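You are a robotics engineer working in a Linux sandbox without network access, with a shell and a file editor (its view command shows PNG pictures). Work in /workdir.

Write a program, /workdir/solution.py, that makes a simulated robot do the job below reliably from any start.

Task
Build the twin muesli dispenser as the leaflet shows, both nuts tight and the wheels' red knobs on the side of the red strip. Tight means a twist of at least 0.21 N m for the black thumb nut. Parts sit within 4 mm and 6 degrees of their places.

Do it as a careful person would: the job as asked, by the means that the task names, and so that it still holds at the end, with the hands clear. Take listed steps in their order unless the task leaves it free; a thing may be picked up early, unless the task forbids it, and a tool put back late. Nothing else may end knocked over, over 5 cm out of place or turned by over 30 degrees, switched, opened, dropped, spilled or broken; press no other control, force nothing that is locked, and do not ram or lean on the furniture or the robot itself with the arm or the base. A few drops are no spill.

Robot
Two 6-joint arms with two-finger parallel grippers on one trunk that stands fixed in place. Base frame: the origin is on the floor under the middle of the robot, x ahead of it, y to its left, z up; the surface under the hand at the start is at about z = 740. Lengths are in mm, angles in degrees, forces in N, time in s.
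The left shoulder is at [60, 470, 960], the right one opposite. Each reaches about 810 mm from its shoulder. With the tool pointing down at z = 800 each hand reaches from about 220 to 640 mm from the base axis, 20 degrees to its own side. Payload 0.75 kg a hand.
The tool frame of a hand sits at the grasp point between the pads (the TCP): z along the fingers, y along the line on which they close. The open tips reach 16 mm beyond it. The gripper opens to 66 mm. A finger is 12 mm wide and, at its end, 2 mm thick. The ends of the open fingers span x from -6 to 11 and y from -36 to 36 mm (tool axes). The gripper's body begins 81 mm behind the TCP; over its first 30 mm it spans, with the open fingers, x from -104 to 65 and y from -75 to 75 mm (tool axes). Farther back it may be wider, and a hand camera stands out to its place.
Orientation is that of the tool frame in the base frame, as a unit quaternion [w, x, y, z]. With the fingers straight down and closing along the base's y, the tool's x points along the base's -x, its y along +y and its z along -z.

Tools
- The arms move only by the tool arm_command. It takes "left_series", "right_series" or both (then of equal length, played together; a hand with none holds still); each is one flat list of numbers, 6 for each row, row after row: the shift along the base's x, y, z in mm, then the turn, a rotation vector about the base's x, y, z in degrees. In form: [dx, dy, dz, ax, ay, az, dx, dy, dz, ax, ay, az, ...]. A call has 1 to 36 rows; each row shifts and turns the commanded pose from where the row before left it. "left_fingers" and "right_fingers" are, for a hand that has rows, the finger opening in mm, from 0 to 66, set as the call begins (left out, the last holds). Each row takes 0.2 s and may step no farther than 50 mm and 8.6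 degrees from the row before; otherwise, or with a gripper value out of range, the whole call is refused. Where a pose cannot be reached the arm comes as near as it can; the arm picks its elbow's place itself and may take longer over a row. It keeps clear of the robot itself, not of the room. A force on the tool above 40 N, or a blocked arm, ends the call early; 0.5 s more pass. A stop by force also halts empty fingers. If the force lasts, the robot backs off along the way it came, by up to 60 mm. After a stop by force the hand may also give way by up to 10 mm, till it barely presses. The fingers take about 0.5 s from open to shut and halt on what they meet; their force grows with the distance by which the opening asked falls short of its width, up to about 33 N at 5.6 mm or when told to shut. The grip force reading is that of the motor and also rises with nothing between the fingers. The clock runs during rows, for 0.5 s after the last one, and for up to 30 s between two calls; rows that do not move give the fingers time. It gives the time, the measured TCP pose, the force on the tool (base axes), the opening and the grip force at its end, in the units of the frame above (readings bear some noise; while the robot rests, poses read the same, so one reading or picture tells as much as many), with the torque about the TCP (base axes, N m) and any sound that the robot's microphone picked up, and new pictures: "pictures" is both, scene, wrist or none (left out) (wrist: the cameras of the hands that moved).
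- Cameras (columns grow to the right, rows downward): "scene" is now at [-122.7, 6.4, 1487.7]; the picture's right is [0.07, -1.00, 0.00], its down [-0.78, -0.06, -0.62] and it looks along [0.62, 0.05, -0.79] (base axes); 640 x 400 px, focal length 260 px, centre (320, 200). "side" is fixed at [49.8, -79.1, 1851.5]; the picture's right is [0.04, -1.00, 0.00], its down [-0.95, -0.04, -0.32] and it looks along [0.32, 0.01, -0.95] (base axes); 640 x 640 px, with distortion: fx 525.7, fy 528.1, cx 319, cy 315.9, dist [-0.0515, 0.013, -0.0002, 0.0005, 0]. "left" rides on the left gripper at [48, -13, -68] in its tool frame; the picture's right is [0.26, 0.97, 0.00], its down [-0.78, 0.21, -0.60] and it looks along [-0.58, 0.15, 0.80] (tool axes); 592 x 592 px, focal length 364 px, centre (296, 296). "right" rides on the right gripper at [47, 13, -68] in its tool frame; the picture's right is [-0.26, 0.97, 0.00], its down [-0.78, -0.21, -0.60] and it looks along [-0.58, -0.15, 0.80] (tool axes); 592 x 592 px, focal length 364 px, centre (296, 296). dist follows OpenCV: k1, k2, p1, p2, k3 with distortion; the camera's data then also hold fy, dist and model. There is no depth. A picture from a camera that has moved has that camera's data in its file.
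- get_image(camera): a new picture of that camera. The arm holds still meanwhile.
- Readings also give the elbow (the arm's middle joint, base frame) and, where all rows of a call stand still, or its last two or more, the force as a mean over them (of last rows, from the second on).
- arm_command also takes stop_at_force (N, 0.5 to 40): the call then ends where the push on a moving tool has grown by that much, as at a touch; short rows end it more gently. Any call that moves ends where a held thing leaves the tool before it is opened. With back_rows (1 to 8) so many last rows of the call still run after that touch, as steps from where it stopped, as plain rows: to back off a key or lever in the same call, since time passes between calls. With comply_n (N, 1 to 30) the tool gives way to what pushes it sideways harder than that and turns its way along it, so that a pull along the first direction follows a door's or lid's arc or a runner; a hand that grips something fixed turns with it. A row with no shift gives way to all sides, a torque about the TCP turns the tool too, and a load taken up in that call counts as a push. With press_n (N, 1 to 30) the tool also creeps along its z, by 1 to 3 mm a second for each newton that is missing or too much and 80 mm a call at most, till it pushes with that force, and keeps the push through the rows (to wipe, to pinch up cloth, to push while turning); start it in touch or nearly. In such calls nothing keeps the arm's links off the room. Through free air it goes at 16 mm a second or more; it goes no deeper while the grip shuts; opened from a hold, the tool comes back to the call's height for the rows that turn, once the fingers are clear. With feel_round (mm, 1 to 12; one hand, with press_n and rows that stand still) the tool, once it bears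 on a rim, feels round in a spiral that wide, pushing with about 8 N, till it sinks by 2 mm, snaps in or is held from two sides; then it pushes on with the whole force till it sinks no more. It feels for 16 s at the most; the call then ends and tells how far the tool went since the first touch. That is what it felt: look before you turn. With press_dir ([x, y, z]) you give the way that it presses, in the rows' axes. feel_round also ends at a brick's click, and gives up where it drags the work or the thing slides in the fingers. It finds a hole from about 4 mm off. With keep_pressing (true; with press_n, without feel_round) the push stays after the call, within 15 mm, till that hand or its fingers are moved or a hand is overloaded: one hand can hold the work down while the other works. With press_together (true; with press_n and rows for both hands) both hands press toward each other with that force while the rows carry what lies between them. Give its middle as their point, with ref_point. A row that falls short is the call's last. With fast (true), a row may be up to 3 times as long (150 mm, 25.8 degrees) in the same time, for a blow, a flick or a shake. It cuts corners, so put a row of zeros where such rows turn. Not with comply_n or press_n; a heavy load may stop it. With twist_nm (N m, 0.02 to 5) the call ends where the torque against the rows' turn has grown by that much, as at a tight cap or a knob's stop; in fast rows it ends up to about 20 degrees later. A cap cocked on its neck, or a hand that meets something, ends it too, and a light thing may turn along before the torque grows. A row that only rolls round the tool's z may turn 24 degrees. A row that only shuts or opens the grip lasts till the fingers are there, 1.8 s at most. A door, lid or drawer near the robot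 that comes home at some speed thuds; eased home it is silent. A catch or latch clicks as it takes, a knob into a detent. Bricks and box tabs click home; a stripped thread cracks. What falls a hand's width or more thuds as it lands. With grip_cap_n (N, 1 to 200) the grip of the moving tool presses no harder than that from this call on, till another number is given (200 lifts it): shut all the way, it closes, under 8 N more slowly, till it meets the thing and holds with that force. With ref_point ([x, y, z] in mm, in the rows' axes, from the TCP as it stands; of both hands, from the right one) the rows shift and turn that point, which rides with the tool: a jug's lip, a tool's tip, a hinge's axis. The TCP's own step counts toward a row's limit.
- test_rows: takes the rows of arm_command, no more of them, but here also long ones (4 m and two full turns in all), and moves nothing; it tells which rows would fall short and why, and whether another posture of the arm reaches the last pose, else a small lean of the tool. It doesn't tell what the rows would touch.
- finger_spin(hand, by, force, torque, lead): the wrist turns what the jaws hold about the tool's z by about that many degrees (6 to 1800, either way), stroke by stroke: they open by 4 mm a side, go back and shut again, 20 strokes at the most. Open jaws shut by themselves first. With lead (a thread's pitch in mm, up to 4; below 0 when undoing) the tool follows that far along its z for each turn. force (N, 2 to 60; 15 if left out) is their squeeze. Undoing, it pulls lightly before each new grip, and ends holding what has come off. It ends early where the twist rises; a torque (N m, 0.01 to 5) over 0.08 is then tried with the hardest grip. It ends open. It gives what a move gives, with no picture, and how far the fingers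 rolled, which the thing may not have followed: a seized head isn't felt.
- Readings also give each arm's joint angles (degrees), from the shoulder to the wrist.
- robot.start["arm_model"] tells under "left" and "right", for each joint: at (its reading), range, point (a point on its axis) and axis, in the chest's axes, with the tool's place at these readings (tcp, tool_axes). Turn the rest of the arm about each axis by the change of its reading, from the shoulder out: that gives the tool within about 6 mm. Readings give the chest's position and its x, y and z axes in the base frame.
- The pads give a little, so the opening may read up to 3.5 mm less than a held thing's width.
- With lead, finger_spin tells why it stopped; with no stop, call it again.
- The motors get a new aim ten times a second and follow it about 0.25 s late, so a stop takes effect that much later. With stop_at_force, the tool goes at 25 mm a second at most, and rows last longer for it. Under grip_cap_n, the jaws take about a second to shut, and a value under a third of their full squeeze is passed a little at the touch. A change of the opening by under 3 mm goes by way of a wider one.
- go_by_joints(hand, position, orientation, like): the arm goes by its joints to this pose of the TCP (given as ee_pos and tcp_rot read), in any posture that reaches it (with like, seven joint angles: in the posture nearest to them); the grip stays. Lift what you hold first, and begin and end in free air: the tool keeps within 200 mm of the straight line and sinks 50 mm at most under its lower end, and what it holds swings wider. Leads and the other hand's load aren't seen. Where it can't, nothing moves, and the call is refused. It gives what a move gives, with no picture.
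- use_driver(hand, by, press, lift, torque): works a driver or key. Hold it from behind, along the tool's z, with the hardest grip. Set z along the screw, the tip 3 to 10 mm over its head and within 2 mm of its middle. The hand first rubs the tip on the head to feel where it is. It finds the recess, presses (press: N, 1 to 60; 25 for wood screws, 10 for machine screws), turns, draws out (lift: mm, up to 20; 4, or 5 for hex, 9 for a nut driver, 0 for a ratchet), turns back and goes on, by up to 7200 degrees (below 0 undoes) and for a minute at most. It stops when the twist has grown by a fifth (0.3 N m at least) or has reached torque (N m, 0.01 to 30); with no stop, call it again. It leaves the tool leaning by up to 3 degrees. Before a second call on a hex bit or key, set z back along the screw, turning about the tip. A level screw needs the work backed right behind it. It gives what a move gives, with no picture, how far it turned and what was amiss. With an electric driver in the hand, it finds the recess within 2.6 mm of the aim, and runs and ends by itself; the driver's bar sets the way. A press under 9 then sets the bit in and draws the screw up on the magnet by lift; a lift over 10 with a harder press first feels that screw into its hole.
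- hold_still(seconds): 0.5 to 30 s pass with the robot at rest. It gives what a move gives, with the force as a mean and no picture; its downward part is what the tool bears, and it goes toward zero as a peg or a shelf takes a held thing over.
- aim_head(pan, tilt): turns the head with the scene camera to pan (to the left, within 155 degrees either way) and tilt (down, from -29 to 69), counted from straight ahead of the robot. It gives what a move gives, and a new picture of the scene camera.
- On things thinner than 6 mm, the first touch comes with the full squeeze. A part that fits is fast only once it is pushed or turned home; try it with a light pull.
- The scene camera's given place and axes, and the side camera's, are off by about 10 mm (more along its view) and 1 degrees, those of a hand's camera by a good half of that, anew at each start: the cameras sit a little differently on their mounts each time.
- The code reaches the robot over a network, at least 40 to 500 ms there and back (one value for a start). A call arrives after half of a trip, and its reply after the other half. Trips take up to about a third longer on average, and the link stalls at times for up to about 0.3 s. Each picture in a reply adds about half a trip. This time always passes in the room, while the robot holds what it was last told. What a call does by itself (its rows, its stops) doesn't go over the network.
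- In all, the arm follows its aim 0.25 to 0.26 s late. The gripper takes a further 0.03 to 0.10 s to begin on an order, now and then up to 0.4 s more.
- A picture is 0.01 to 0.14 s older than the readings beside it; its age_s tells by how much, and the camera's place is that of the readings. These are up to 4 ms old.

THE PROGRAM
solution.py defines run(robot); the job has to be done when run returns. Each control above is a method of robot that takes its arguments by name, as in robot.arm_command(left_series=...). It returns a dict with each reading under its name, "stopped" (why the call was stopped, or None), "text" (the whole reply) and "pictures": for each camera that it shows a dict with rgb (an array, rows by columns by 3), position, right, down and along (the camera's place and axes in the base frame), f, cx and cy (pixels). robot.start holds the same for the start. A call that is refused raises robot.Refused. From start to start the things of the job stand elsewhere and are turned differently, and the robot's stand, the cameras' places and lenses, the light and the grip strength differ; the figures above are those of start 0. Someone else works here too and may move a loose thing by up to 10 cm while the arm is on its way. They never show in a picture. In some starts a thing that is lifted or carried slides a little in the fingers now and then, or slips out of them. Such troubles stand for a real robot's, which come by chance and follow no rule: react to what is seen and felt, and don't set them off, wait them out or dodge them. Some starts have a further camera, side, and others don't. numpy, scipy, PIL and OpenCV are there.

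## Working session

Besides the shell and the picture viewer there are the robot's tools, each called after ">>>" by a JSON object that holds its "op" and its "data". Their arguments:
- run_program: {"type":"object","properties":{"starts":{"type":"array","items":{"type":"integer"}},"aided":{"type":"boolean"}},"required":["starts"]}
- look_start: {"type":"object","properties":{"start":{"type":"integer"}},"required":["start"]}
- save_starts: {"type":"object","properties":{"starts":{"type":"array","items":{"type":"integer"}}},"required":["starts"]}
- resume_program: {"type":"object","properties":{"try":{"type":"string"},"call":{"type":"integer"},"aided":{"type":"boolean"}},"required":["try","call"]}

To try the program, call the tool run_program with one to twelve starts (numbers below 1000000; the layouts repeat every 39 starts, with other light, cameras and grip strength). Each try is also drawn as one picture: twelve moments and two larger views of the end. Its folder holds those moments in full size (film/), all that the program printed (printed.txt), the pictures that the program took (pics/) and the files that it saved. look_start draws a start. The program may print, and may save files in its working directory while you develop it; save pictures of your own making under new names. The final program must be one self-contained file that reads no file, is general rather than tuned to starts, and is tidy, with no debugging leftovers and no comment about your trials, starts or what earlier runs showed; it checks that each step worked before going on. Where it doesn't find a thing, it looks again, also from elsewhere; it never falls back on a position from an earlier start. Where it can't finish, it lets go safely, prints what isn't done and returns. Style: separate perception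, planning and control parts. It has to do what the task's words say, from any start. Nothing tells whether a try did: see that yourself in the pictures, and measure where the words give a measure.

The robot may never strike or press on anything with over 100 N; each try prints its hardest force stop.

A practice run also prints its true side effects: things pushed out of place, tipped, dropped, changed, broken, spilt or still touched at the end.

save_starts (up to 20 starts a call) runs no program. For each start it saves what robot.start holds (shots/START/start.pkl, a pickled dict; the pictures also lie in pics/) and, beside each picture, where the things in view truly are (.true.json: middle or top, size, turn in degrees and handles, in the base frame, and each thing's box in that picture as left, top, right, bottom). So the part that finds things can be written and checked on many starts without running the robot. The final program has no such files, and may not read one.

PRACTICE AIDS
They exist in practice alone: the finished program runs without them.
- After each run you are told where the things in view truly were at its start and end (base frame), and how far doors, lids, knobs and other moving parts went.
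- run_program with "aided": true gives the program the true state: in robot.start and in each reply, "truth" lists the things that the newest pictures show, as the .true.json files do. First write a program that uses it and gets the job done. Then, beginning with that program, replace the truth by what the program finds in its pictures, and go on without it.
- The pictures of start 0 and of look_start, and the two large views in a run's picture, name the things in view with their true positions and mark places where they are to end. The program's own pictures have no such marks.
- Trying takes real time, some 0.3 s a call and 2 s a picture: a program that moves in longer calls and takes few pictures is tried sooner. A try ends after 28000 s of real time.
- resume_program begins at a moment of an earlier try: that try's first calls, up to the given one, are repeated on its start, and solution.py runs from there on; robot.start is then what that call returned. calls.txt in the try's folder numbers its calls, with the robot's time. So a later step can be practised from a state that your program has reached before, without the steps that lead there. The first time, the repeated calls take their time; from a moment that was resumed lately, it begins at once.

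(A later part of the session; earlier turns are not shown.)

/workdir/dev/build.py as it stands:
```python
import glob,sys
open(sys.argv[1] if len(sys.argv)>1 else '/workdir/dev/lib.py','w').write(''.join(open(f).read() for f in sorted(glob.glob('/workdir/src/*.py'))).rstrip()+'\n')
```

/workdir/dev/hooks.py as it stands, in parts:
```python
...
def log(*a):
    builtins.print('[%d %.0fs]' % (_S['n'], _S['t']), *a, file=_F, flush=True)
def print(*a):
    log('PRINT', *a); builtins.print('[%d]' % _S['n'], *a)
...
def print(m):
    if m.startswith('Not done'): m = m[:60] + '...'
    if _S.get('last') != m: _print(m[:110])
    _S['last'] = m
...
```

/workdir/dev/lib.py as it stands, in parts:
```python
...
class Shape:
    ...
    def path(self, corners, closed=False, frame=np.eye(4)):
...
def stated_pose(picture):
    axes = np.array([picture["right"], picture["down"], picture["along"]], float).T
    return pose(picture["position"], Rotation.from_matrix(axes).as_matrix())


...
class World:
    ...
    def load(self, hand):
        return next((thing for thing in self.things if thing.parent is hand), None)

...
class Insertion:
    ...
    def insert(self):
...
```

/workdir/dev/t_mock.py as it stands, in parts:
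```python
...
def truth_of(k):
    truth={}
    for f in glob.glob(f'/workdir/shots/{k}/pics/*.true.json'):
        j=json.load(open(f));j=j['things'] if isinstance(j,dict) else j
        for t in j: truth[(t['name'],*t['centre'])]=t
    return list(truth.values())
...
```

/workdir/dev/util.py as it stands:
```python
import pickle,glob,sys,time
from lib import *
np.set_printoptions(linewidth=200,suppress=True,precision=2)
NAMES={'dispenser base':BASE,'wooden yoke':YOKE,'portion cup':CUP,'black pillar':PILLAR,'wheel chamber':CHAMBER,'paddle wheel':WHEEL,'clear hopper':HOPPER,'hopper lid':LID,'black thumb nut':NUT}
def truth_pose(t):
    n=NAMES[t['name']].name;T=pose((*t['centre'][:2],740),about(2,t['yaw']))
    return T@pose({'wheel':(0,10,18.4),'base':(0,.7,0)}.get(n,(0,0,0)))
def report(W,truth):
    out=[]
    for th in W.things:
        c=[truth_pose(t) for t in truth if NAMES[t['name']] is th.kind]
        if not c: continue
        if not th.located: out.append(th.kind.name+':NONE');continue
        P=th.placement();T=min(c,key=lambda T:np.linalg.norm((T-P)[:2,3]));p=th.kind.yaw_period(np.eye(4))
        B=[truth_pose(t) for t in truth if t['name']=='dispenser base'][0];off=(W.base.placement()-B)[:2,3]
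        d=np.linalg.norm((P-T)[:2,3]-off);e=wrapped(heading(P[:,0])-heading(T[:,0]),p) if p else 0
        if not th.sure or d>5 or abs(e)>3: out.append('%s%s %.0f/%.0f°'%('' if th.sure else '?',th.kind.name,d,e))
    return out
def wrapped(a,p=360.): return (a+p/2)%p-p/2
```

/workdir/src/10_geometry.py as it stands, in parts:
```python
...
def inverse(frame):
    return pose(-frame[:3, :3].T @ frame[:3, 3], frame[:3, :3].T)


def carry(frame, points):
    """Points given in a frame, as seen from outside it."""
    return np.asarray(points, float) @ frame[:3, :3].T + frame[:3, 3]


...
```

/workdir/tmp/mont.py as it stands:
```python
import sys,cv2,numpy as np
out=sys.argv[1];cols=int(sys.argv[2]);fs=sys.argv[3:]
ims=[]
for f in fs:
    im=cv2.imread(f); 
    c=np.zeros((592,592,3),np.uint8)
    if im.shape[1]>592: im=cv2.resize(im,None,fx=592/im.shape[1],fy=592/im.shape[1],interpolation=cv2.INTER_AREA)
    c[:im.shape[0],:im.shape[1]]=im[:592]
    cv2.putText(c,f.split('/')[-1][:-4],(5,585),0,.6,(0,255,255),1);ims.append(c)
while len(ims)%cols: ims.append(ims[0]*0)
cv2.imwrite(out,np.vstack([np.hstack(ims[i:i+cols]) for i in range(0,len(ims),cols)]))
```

View /workdir/tmp/m.png

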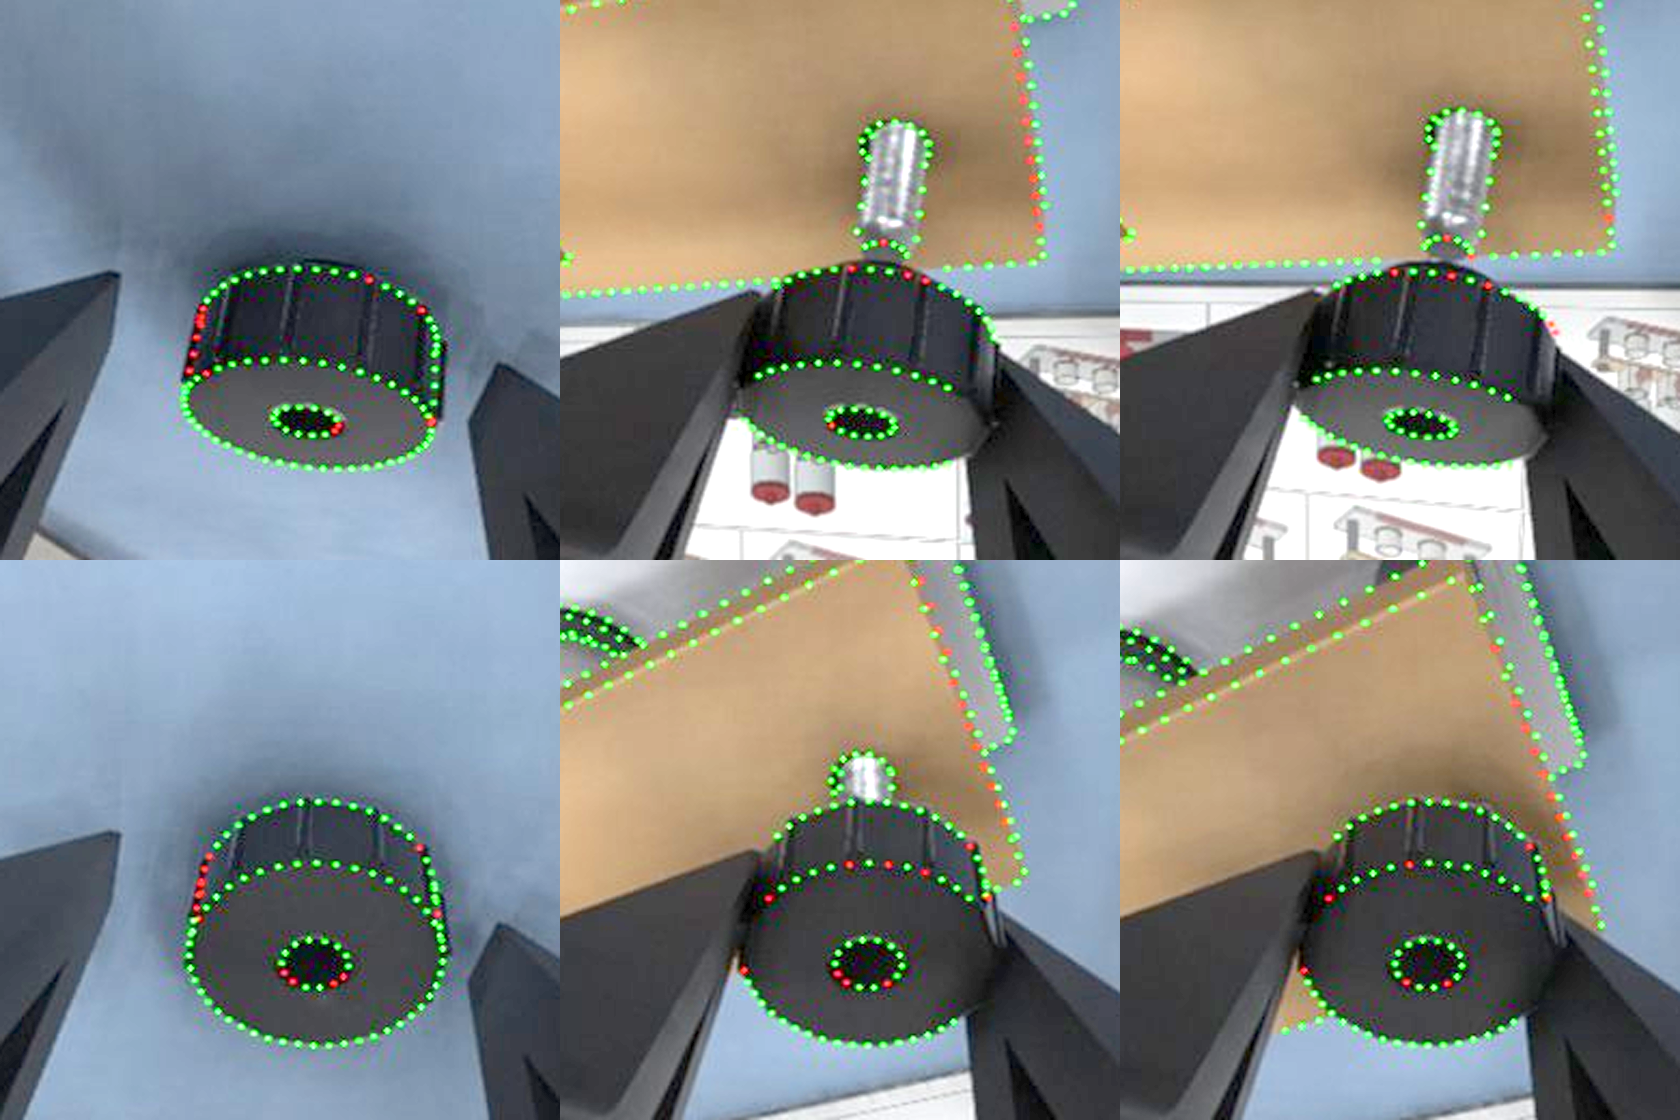

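```bash
cd /workdir; for s in 16 20 5 23 1; do echo == $s; awk '/PICK/{k=$4; if(k=="chamber"||k=="hopper") print $1,$4,$5,$(NF>14?12:11),$12,$13} (k=="chamber"||k=="hopper") && /off\[/{match($0,/off\[[^]]*\]/); o=substr($0,RSTART,RLENGTH); match($0,/F\[[^]]*\]/); last2=last; last=o " " substr($0,RSTART,RLENGTH)} (k=="chamber"||k=="hopper") && /PRESS/{print "   ", substr(last2,1,36), "->", last, ($7=="circles"?"C":"")}' runs/014_start$s/log.txt | head -32; done | cut -c1-130
```

```text
== 16
[268 chamber left 20 20 drop
    off[-0.7 -0.  16.8  0.1  0.1 -0. ] F -> off[ 1.  -2.6 12.1 -0.5 -0.4 -0. ] F[ 5. -8.  6.] 
    off[-0.1  0.6 18.6  0.   0.2 -0.2] F -> off[-0.2  0.5  2.4  0.2  0.2 -0. ] F[-0. -0. -3.] C
    off[-0.2  0.5  2.4  0.2  0.2 -0. ] F -> off[-0.1 -0.3  0.5 -0.2 -0.1 -0.1] F[-4.  5. -2.] 
[285 chamber right 0 0 tilt
    off[-0.1  0.8 16.7  0.   0.1  0.3] F -> off[ 0.7  1.6 11.7  0.4  0.1  0.4] F[2. 3. 5.] 
    off[-0.4  0.1 18.2 -0.2 -0.  -0.1] F -> off[ 0.8  2.1 11.8  0.7  0.2  0. ] F[1. 1. 1.] C
    off[ 0.2  0.1 16.4  0.2  0.   0.3] F -> off[ 0.3  1.1 12.1  0.4 -0.4 -0.1] F[-4. -4.  1.] C
    off[ 0.1  0.  17.8  0.1  0.1  0.1] F -> off[-0.1 -0.1  4.9 -0.1  0.   0. ] F[1. 2. 0.] C
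    off[-0.1 -0.1  4.9 -0.1  0.   0. ] F -> off[ 0.5  0.8  0.2  0.1 -0.1  0.2] F[ 0. -0.  0.] 
[353 hopper left tilt tilt 20
    off[ 0.2 -0.5 15.4 -0.2 -0.   0.2] F -> off[ 0.8 -0.3  2.6 -0.1 -0.2  0.1] F[-4.  5. -3.] 
    off[ 0.8 -0.3  2.6 -0.1 -0.2  0.1] F -> off[ 0.9 -0.7  0.  -0.2 -0.2  0.3] F[ 4. -4.  2.] 
[367 hopper right tilt tilt 10
== 20
[287 chamber left 20 20 drop
    off[ 0.2 -0.3 20.9 -0.2  0.   0.1] F -> off[ 1.1 -1.6 11.9 -0.2 -0.2 -0. ] F[ 4. -5.  7.] 
    off[ 0.7  0.4 17.4  0.2 -0.1  0. ] F -> off[ 0.4 -1.2 12.1 -0.5 -0.3  0.1] F[ 1. -0.  1.] C
    off[-0.8 -0.2 19.2  0.1  0.2 -0.1] F -> off[-0.5  0.8  4.  -0.1 -0.  -0. ] F[-2.  2. -3.] C
    off[-0.5  0.8  4.  -0.1 -0.  -0. ] F -> off[ 0.1  0.6  1.4 -0.1 -0.1 -0. ] F[-5.  6. -2.] 
    off[ 0.1  0.6  1.4 -0.1 -0.1 -0. ] F -> off[0.1 0.5 0.2 0.1 0.1 0.1] F[-6.  6. -2.] 
[307 chamber right tilt tilt 20
    off[ 0.7  1.3 19.   0.   0.   0.2] F -> off[ 0.9  3.6 11.5  0.7 -0.1  0.5] F[-1. -2.  1.] 
    off[ 0.7  0.6 18.2  0.  -0.1  0.2] F -> off[-0.3 -0.5  4.7 -0.1  0.3  0. ] F[ 0. -2. -3.] C
    off[-0.3 -0.5  4.7 -0.1  0.3  0. ] F -> off[0.7 0.6 2.  0.1 0.  0.2] F[-6. -9. -3.] 
    off[0.7 0.6 2.  0.1 0.  0.2] F[-6. - -> off[0.9 0.6 1.1 0.1 0.1 0.2] F[ -6. -10.  -3.] 
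[361 hopper left tilt tilt 20
== 5
[16 chamber right tilt tilt 35
    off[ 0.1 -0.   5.5 -0.1  0.2 -0. ] F -> off[0.6 0.3 0.2 0.  0.1 0. ] F[ 2.  2. -1.] 
[291 chamber left 10 10 drop
    off[ 0.3  0.4 15.7  0.1 -0.  -0.1] F -> off[ 0.4 -0.   5.5  0.1  0.1  0. ] F[-2.  2. -2.] 
    off[ 0.4 -0.   5.5  0.1  0.1  0. ] F -> off[ 1.  -0.7  0.2 -0.2 -0.1  0.1] F[-3.  2. -0.] 
[306 chamber left tilt tilt 30
    off[ 1.1 -1.1 19.  -0.2 -0.2 -0.2] F -> off[ 1.9 -2.5 11.9 -0.4 -0.4 -0.7] F[ 3. -6.  5.] 
    off[-0.2 -1.1 16.8 -0.3  0.1 -0.2] F -> off[ 1.  -3.8 11.8 -0.5 -0.4 -0.3] F[ 2. -4.  4.] C
    off[-0.2 -0.3 14.2  0.1  0.1 -0.3] F -> off[ 0.  -1.1 12.2 -0.  -0.3 -0.7] F[-3.  3.  2.] C
    off[-0.5 -0.4 19.2  0.2  0.3 -0.3] F -> off[ 2.4 -0.8 12.  -0.5 -0.4 -0.4] F[ 2. -1.  0.] C
    off[ 0.7 -0.6 19.   0.1  0.1 -0.4] F -> off[-0.5 -0.   4.9  0.  -0.  -0.3] F[ 4. -6. -0.] C
    off[-0.5 -0.   4.9  0.  -0.  -0.3] F -> off[ 0.   0.6  1.   0.  -0.1 -0.3] F[-6.  8. -2.] 
[371 hopper left tilt tilt 20
    off[ 0.7 -0.5 13.4 -0.  -0.   0.1] F -> off[ 1.9 -0.9  8.2 -0.4 -0.6  0.2] F[ 5. -3.  5.] 
    off[ 0.   0.2 13.4  0.1  0.1  0.1] F -> off[-0.7  1.   4.1  0.1  0.2 -0.2] F[-7.  6. -4.] C
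    off[-0.7  1.   4.1  0.1  0.2 -0.2] F -> off[ 0.9 -0.7  0.7 -0.  -0.3  0.1] F[-4.  4. -3.] 
[393 hopper right tilt tilt 35
    off[-0.7  0.2 11.6 -0.   0.   0.1] F -> off[ 0.4  0.7  0.6  0.1 -0.2  0.1] F[7. 8. 1.] 
== 23
[309 chamber left tilt tilt 10
    off[ 2.1  0.3 21.6 -0.3 -0.4  0. ] F -> off[ 2.3 -0.1 11.9 -0.3 -0.4  0.3] F[ 1. -2.  1.] 
    off[ 0.8  0.3 16.2  0.1 -0.2  0.3] F -> off[-0.2  0.7  3.9  0.2  0.  -0.1] F[-4.  4. -3.] C
    off[-0.2  0.7  3.9  0.2  0.  -0.1] F -> off[ 0.6  0.6  1.3 -0.1 -0.1 -0. ] F[-3.  3. -0.] 
    off[ 0.6  0.6  1.3 -0.1 -0.1 -0. ] F -> off[ 0.7 -0.7  1.2 -0.3 -0.3 -0. ] F[-0.  2. -0.] 
[331 chamber right tilt tilt 0
    off[ 0.5 -0.  17.   0.  -0.2 -0.1] F -> off[-0.5 -0.7  6.2  0.   0.2  0.1] F[-3. -1. -3.] 
    off[-0.5 -0.7  6.2  0.   0.2  0.1] F -> off[-0.1 -0.6  0.2 -0.  -0.   0.1] F[ 0. -0.  0.] 
[376 hopper left 20 20 drop
[391 hopper left tilt tilt 20
    off[ 0.6 -0.1 13.2  0.   0.1  0.4] F -> off[ 1.6 -0.8  7.8 -0.5 -0.6  0.3] F[-5.  8. -4.] 
    off[ 0.7 -0.5 14.6  0.1  0.  -0. ] F -> off[ 0.6 -1.2  4.4 -0.5 -0.3  0. ] F[ 4. -5.  4.] C
    off[ 0.6 -1.2  4.4 -0.5 -0.3  0. ] F -> off[-0.3 -1.9  4.1 -0.6 -0.6 -0.1] F[-4.  7. -2.] 
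    off[ 1.9 -1.5  8.  -0.3 -0.   0.7] F -> off[ 1.9 -2.2  7.8 -1.1 -0.6  0.6] F[-4.  6. -2.] 
    off[ 1.1  0.9 10.5  0.1 -0.   0.5] F -> off[ 4.4 -0.6  6.7  0.4 -2.6  0.1] F[-3.  4.  0.] C
    off[ 1.7  1.   8.9 -0.1  0.1  0.6] F -> off[ 6.9  0.1  6.4  1.  -4.  -0.3] F[-4.  5. -0.] C
    off[ 2.4  1.7  8.7  0.1 -0.   0.8] F -> off[ 6.  -0.1  6.8  0.2 -2.6  0. ] F[ 0. -1.  3.] C
    off[ 0.1  0.1 12.8 -0.3  1.   0.8] F -> off[ 0.6  0.1 -0.1  0.   0.   0.6] F[-3.  4. -2.] C
[432 hopper right 0 0 tilt
    off[-0.9 -0.1 14.3 -0.1 -0.  -0.2] F -> off[ 0.4 -0.6  0.9  0.2  0.2 -0.2] F[ 1.  1. -1.] 
== 1
[282 chamber left 20 20 drop
    off[ 0.1  0.  16.5 -0.   0.4  0.2] F -> off[ 2.4 -1.4 11.4 -0.6 -0.5 -0.1] F[0. 1. 4.] 
    off[ 0.  -0.  18.5 -0.  -0.  -0.1] F -> off[-0.4  0.4  3.3  0.1  0.2 -0. ] F[-5.  5. -3.] C
    off[-0.4  0.4  3.3  0.1  0.2 -0. ] F -> off[ 0.9 -1.4  0.  -0.2 -0.1 -0. ] F[-4.  5. -2.] 
[301 chamber right tilt tilt 10
    off[ 0.2 -0.7 18.6 -0.   0.2  0.2] F -> off[-0.  -0.2  5.7  0.2  0.1 -0. ] F[-0.  0. -1.] 
    off[-0.  -0.2  5.7  0.2  0.1 -0. ] F -> off[-0.   0.1  0.6  0.1  0.1  0.1] F[-4. -4. -1.] 
[348 hopper left tilt tilt 30
    off[-0.4  0.9 12.2  0.2  0.2  0.1] F -> off[ 2.   0.9  8.1  0.3 -1.1  0.2] F[-7.  7. -3.] 
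    off[-0.1 -0.3 15.1  0.2  0.2  0.1] F -> off[-0.   0.8  1.1  0.2  0.1  0.2] F[-4.  5. -4.] C
[371 hopper right 0 0 tilt
    off[-0.1 -0.4 13.2 -0.1  0.1 -0. ] F -> off[ 2.6  0.8  7.7  0.1 -1.4 -0.3] F[-1. -0.  1.] 
    off[-0.5 -0.5 12.8 -0.1  0.2  0. ] F -> off[ 3.   1.1  4.1  0.1 -0.5  0.1] F[-0.  0. -0.] C
    off[ 3.   1.1  4.1  0.1 -0.5  0.1] F -> off[ 9.4  1.1  6.5  0.5 -3.7  0.3] F[4. 4. 5.] 
    off[ 0.1  1.  14.   0.  -0.  -0.1] F -> off[ 0.9  1.8  8.3  0.7 -0.7 -0. ] F[3. 4. 1.] 
    off[ 0.5 -0.6 11.5 -0.3  0.  -0.1] F -> off[ 0.4  2.   7.9  0.7 -0.3 -0.1] F[-3. -3.  0.] C
    off[-0.3 -0.3 12.9 -0.1  0.2 -0. ] F -> off[ 0.8  0.3  2.7  0.2 -0.4 -0.2] F[5. 6. 2.] C
    off[ 0.8  0.3  2.7  0.2 -0.4 -0.2] F -> off[ 0.7  0.6  0.4  0.  -0.4 -0.3] F[2. 3. 1.] 
```

```bash
cd /workdir; ls shots/12/pics shots/21/pics; python tmp/mont.py tmp/m.png 2 shots/12/pics/000_scene.png shots/21/pics/000_scene.png $(ls shots/12/pics/*side.png shots/21/pics/*side.png start0/pics/000_side.png start0/pics/000_scene.png 2>/dev/null); cd dev; python - <<'E'
from t_mock import *
for k in 12,21:
    print(k,[(t['name'].split()[-1],t['centre'],t['yaw']) for t in truth_of(k)])
for k in range(29):
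    T=truth_of(k); m=min(T,key=lambda t:t['centre'][0]); print(k,m['name'].split()[-1],m['centre'][:2],end='; ')
E
```

```text
shots/12/pics:
000_left.json
000_left.png
000_left.true.json
000_right.json
000_right.png
000_right.true.json
000_scene.json
000_scene.png
000_scene.true.json
000_side.json
000_side.png
000_side.true.json

shots/21/pics:
000_left.json
000_left.png
000_left.true.json
000_right.json
000_right.png
000_right.true.json
000_scene.json
000_scene.png
000_scene.true.json
000_side.json
000_side.png
000_side.true.json
12 [('base', [479.0, 47.0, 801.0], -90.0), ('yoke', [595.0, 85.0, 745.0], -91.0), ('cup', [459.0, 279.0, 761.0], 24.0), ('pillar', [650.0, 314.0, 780.0], -73.0), ('chamber', [336.0, 67.0, 777.0], 174.0), ('wheel', [342.0, 306.0, 758.0], -129.0), ('hopper', [561.0, 380.0, 794.0], 176.0), ('lid', [462.0, 503.0, 756.0], -98.0), ('cup', [311.0, -322.0, 761.0], -28.0), ('pillar', [490.0, -237.0, 780.0], 66.0), ('chamber', [599.0, -236.0, 777.0], 129.0), ('wheel', [302.0, -452.0, 758.0], 19.0), ('hopper', [564.0, -471.0, 794.0], 147.0), ('lid', [445.0, -421.0, 756.0], -85.0), ('nut', [715.0, 435.0, 748.0], 97.0), ('nut', [438.0, -214.0, 748.0], 158.0)]
21 [('base', [376.0, 105.0, 801.0], -97.0), ('yoke', [221.0, 98.0, 745.0], -93.0), ('cup', [374.0, 350.0, 761.0], -100.0), ('pillar', [602.0, 489.0, 780.0], -164.0), ('chamber', [536.0, 150.0, 777.0], 72.0), ('wheel', [219.0, 318.0, 758.0], -59.0), ('hopper', [511.0, 355.0, 794.0], -139.0), ('lid', [402.0, 532.0, 756.0], 148.0), ('cup', [290.0, -341.0, 761.0], 81.0), ('pillar', [499.0, -24.0, 780.0], -121.0), ('chamber', [448.0, -120.0, 777.0], -31.0), ('wheel', [335.0, -249.0, 758.0], -73.0), ('hopper', [531.0, -246.0, 794.0], -74.0), ('lid', [313.0, -454.0, 756.0], -108.0), ('nut', [265.0, 422.0, 748.0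], 71.0), ('nut', [274.0, -155.0, 748.0], 21.0)]
0 yoke [271.0, -24.0]; 1 wheel [317.0, -372.0]; 2 yoke [276.0, 1.0]; 3 wheel [325.0, 155.0]; 4 yoke [285.0, -21.0]; 5 pillar [317.0, -209.0]; 6 cup [318.0, 277.0]; 7 cup [300.0, -426.0]; 8 yoke [327.0, -26.0]; 9 wheel [290.0, 279.0]; 10 pillar [285.0, 71.0]; 11 lid [320.0, 504.0]; 12 wheel [302.0, -452.0]; 13 pillar [289.0, 187.0]; 14 pillar [336.0, 270.0]; 15 nut [304.0, 406.0]; 16 cup [296.0, -205.0]; 17 cup [343.0, -157.0]; 18 yoke [367.0, 101.0]; 19 wheel [318.0, -404.0]; 20 yoke [315.0, 14.0]; 21 wheel [219.0, 318.0]; 22 yoke [302.0, -32.0]; 23 yoke [282.0, 26.0]; 24 yoke [270.0, 27.0]; 25 yoke [311.0, 141.0]; 26 yoke [323.0, 86.0]; 27 cup [296.0, -167.0]; 28 yoke [284.0, -40.0]; 
```

View /workdir/tmp/m.png

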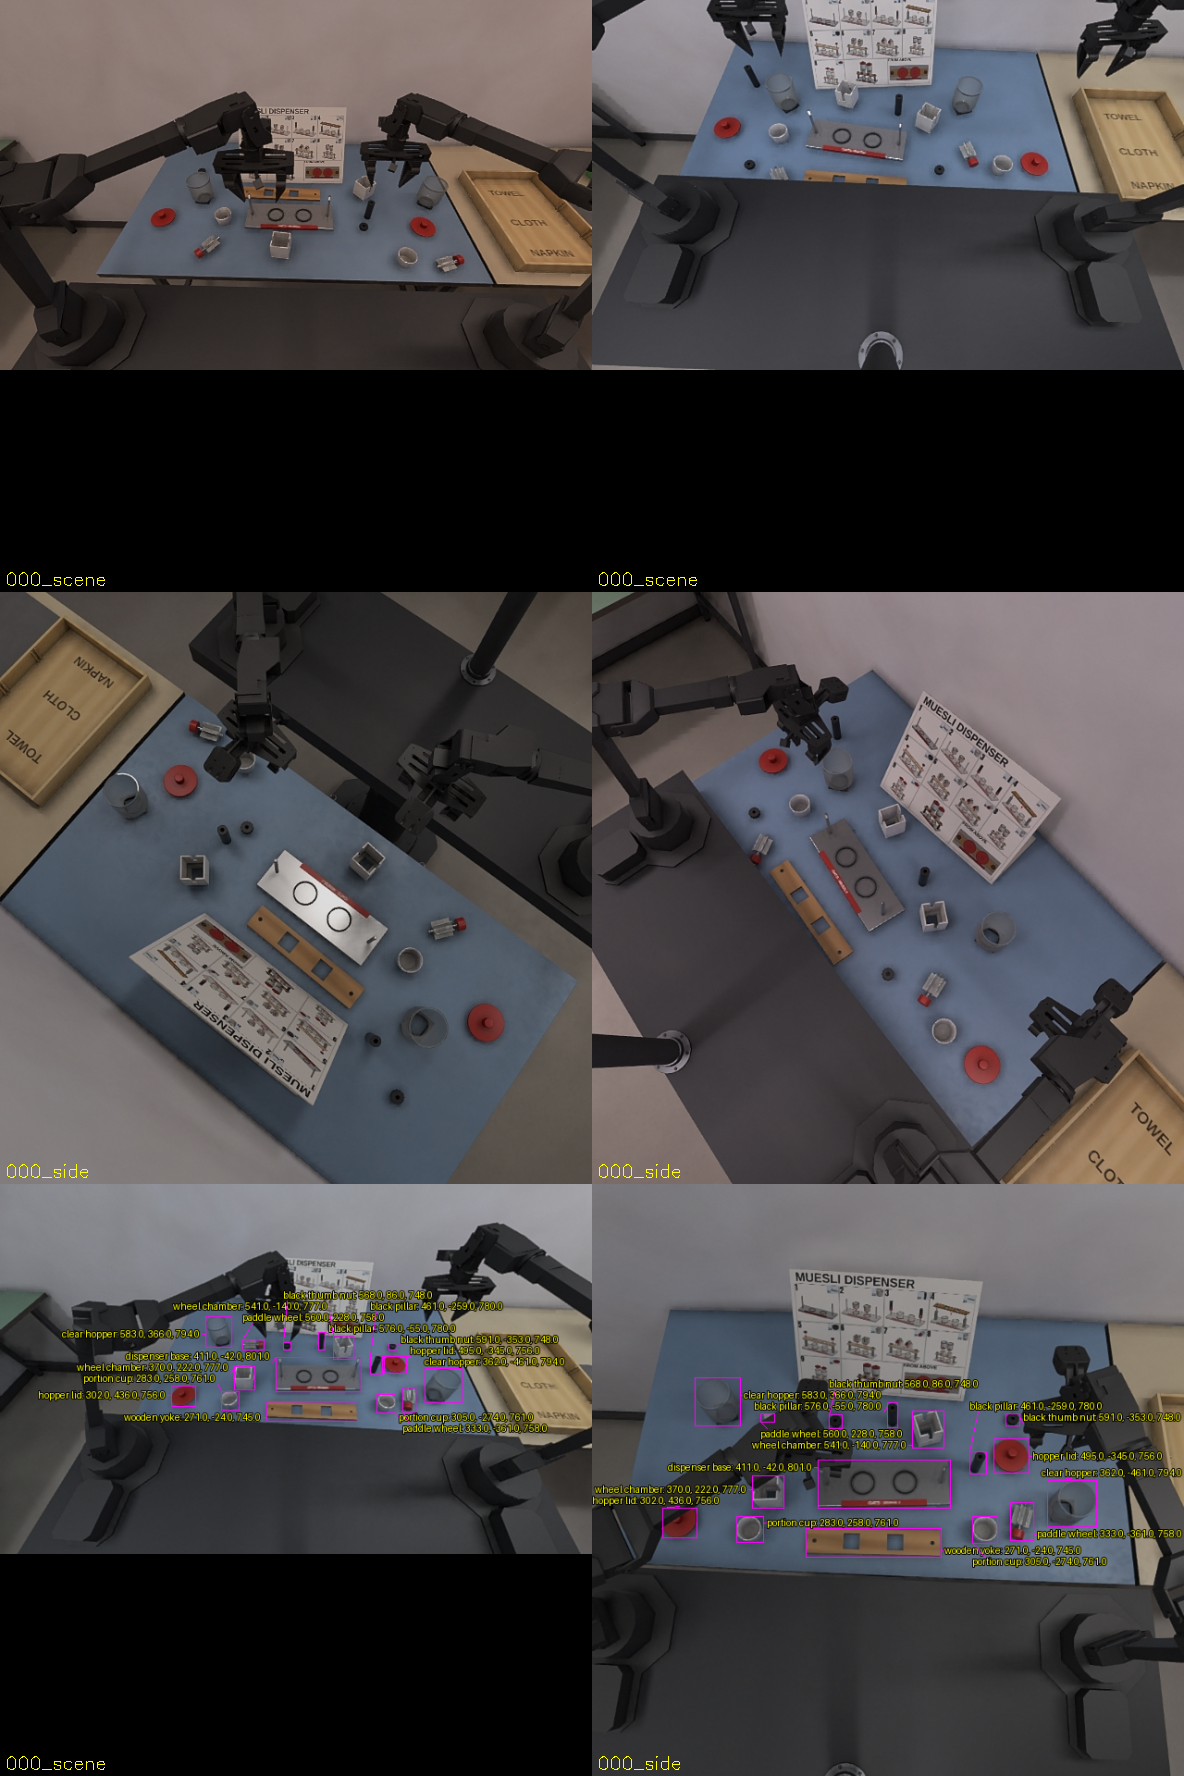

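```bash
cd /workdir/dev; cat > /workdir/tmp/edge.py <<'E'
import sys; sys.path.insert(0,'/workdir/dev')
from util import *
rows=[]
for k in range(29):
    S=pickle.load(open(f'/workdir/shots/{k}/start.pkl','rb'))
    for cam in 'scene','side':
        p=S['pictures'].get(cam)
        if p is None: continue
        C=stated_pose(p);g=cv2.GaussianBlur(p['rgb'].astype(np.float32),(0,0),.7)
        K=np.array([[p['f'],0,p['cx']-.5],[0,p.get('fy',p['f']),p['cy']-.5],[0,0,1]]);D=np.array(p.get('dist',[0]*5),float)
        xs=np.arange(90,230,1.);ys=np.arange(-300,301,10.)
        P=np.array([[x,y,836] for x in xs for y in ys]);q=carry(inverse(C),P)
        uv=cv2.projectPoints(q,np.zeros(3),np.zeros(3),K,D)[0].reshape(len(xs),len(ys),2).astype(np.float32)
        v=cv2.remap(g,uv[...,0],uv[...,1],cv2.INTER_LINEAR)[...,2]
        d=np.log(v[3:]+10)-np.log(v[:-3]+10)
        best=max(((np.median(d[np.clip(np.rint(i+s*ys).astype(int),0,len(d)-1),np.arange(len(ys))]),i) for s in np.arange(-.04,.041,.005) for i in range(len(d))))
        if best[0]>.12: rows.append((k,cam,xs[best[1]]+1.5,*C[:3,3],best[0]))
for r in rows: print(r[0],r[1],'x@836 %.0f cam %.0f %.0f %.0f  c %.2f'%r[2:],end=' | ' if r[1]=='scene' else '\n')
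A=np.array([[1,-(r[2]-r[3])/(836-r[5])] for r in rows]);b=np.array([r[2] for r in rows]);w=np.ones(len(b))
for _ in range(10):
    s=np.linalg.lstsq(A*w[:,None],b*w,rcond=None)[0];w=1/np.sqrt(1+((A@s-b)/12)**2)
print('\nedge x %.1f z %.1f'%(s[0],836+s[1]),np.median(np.abs(A@s-b)))
E
python /workdir/tmp/edge.py | tail -25
```

```text
0 scene x@836 182 cam -123 6 1488  c 0.34 | 0 side x@836 180 cam 50 -79 1852  c 0.47
1 scene x@836 210 cam -113 4 1502  c 0.57 | 1 side x@836 198 cam 628 23 1936  c 0.50
2 scene x@836 180 cam -132 6 1478  c 0.35 | 3 scene x@836 176 cam -129 -3 1480  c 0.52 | 3 side x@836 184 cam 163 128 1923  c 0.17
4 scene x@836 172 cam -132 -20 1480  c 0.38 | 4 side x@836 182 cam 186 -334 1859  c 0.40
5 scene x@836 206 cam -112 9 1503  c 0.81 | 5 side x@836 224 cam 36 -165 2256  c 0.51
6 scene x@836 196 cam -126 17 1486  c 0.67 | 6 side x@836 172 cam 199 322 1856  c 0.16
7 scene x@836 196 cam -114 -9 1501  c 0.70 | 8 scene x@836 184 cam -114 3 1500  c 0.73 | 8 side x@836 176 cam 178 -360 1878  c 0.35
9 scene x@836 214 cam -122 -1 1489  c 0.75 | 10 scene x@836 198 cam -128 -23 1485  c 0.71 | 10 side x@836 164 cam 204 -189 1931  c 0.23
11 scene x@836 188 cam -131 14 1480  c 0.80 | 11 side x@836 174 cam 178 277 1841  c 0.13
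12 scene x@836 198 cam -115 2 1499  c 0.70 | 12 side x@836 216 cam 675 107 1942  c 0.62
13 scene x@836 198 cam -136 -13 1474  c 0.57 | 13 side x@836 186 cam 566 -1 1938  c 0.41
14 side x@836 178 cam 184 323 1924  c 0.21
15 scene x@836 196 cam -136 -9 1474  c 0.47 | 15 side x@836 204 cam 679 -104 1939  c 0.17
16 scene x@836 206 cam -116 -1 1497  c 0.62 | 17 scene x@836 186 cam -131 8 1479  c 0.67 | 17 side x@836 192 cam 394 -196 1934  c 0.35
18 scene x@836 218 cam -126 14 1484  c 0.58 | 18 side x@836 178 cam 245 -78 1910  c 0.30
19 scene x@836 210 cam -126 9 1485  c 0.63 | 19 side x@836 176 cam 224 143 1886  c 0.26
20 scene x@836 186 cam -129 -2 1480  c 0.57 | 20 side x@836 174 cam 165 421 2211  c 0.17
21 scene x@836 192 cam -137 2 1473  c 0.35 | 22 scene x@836 182 cam -124 2 1486  c 0.46 | 23 scene x@836 168 cam -128 -0 1481  c 0.47 | 23 side x@836 200 cam 702 71 1930  c 0.36
24 scene x@836 170 cam -117 -2 1496  c 0.45 | 24 side x@836 200 cam 104 204 1897  c 0.42
25 scene x@836 202 cam -119 9 1493  c 0.66 | 25 side x@836 170 cam 208 -13 1904  c 0.21
26 scene x@836 196 cam -116 19 1500  c 0.62 | 27 scene x@836 200 cam -117 -2 1495  c 0.82 | 28 scene x@836 168 cam -133 -4 1477  c 0.38 | 28 side x@836 210 cam 708 145 1914  c 0.13

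edge x 186.5 z 843.8 10.958853575553974
```

```bash
cd /workdir; wc -l src/*.py; ls; cat dev/mk.sh
```

```text
    23 src/00_head.py
    98 src/10_geometry.py
   142 src/20_shape.py
   168 src/25_parts.py
    37 src/27_kinds.py
   267 src/30_edges.py
   168 src/32_survey.py
    65 src/35_linkage.py
   185 src/40_belief.py
   220 src/45_world.py
   153 src/50_grips.py
   326 src/55_planner.py
   194 src/60_arm.py
   190 src/65_skills.py
   230 src/70_job.py
  2466 total
dev
ex
pics
runs
shots
solution.py
src
src_009
start0
tmp
#!/bin/bash
# builds solution.py with development hooks (extra files given as arguments are appended)
cd /workdir && python dev/build.py && cat dev/lib.py dev/hooks.py "$@" > solution.py && python -c "import solution"
```

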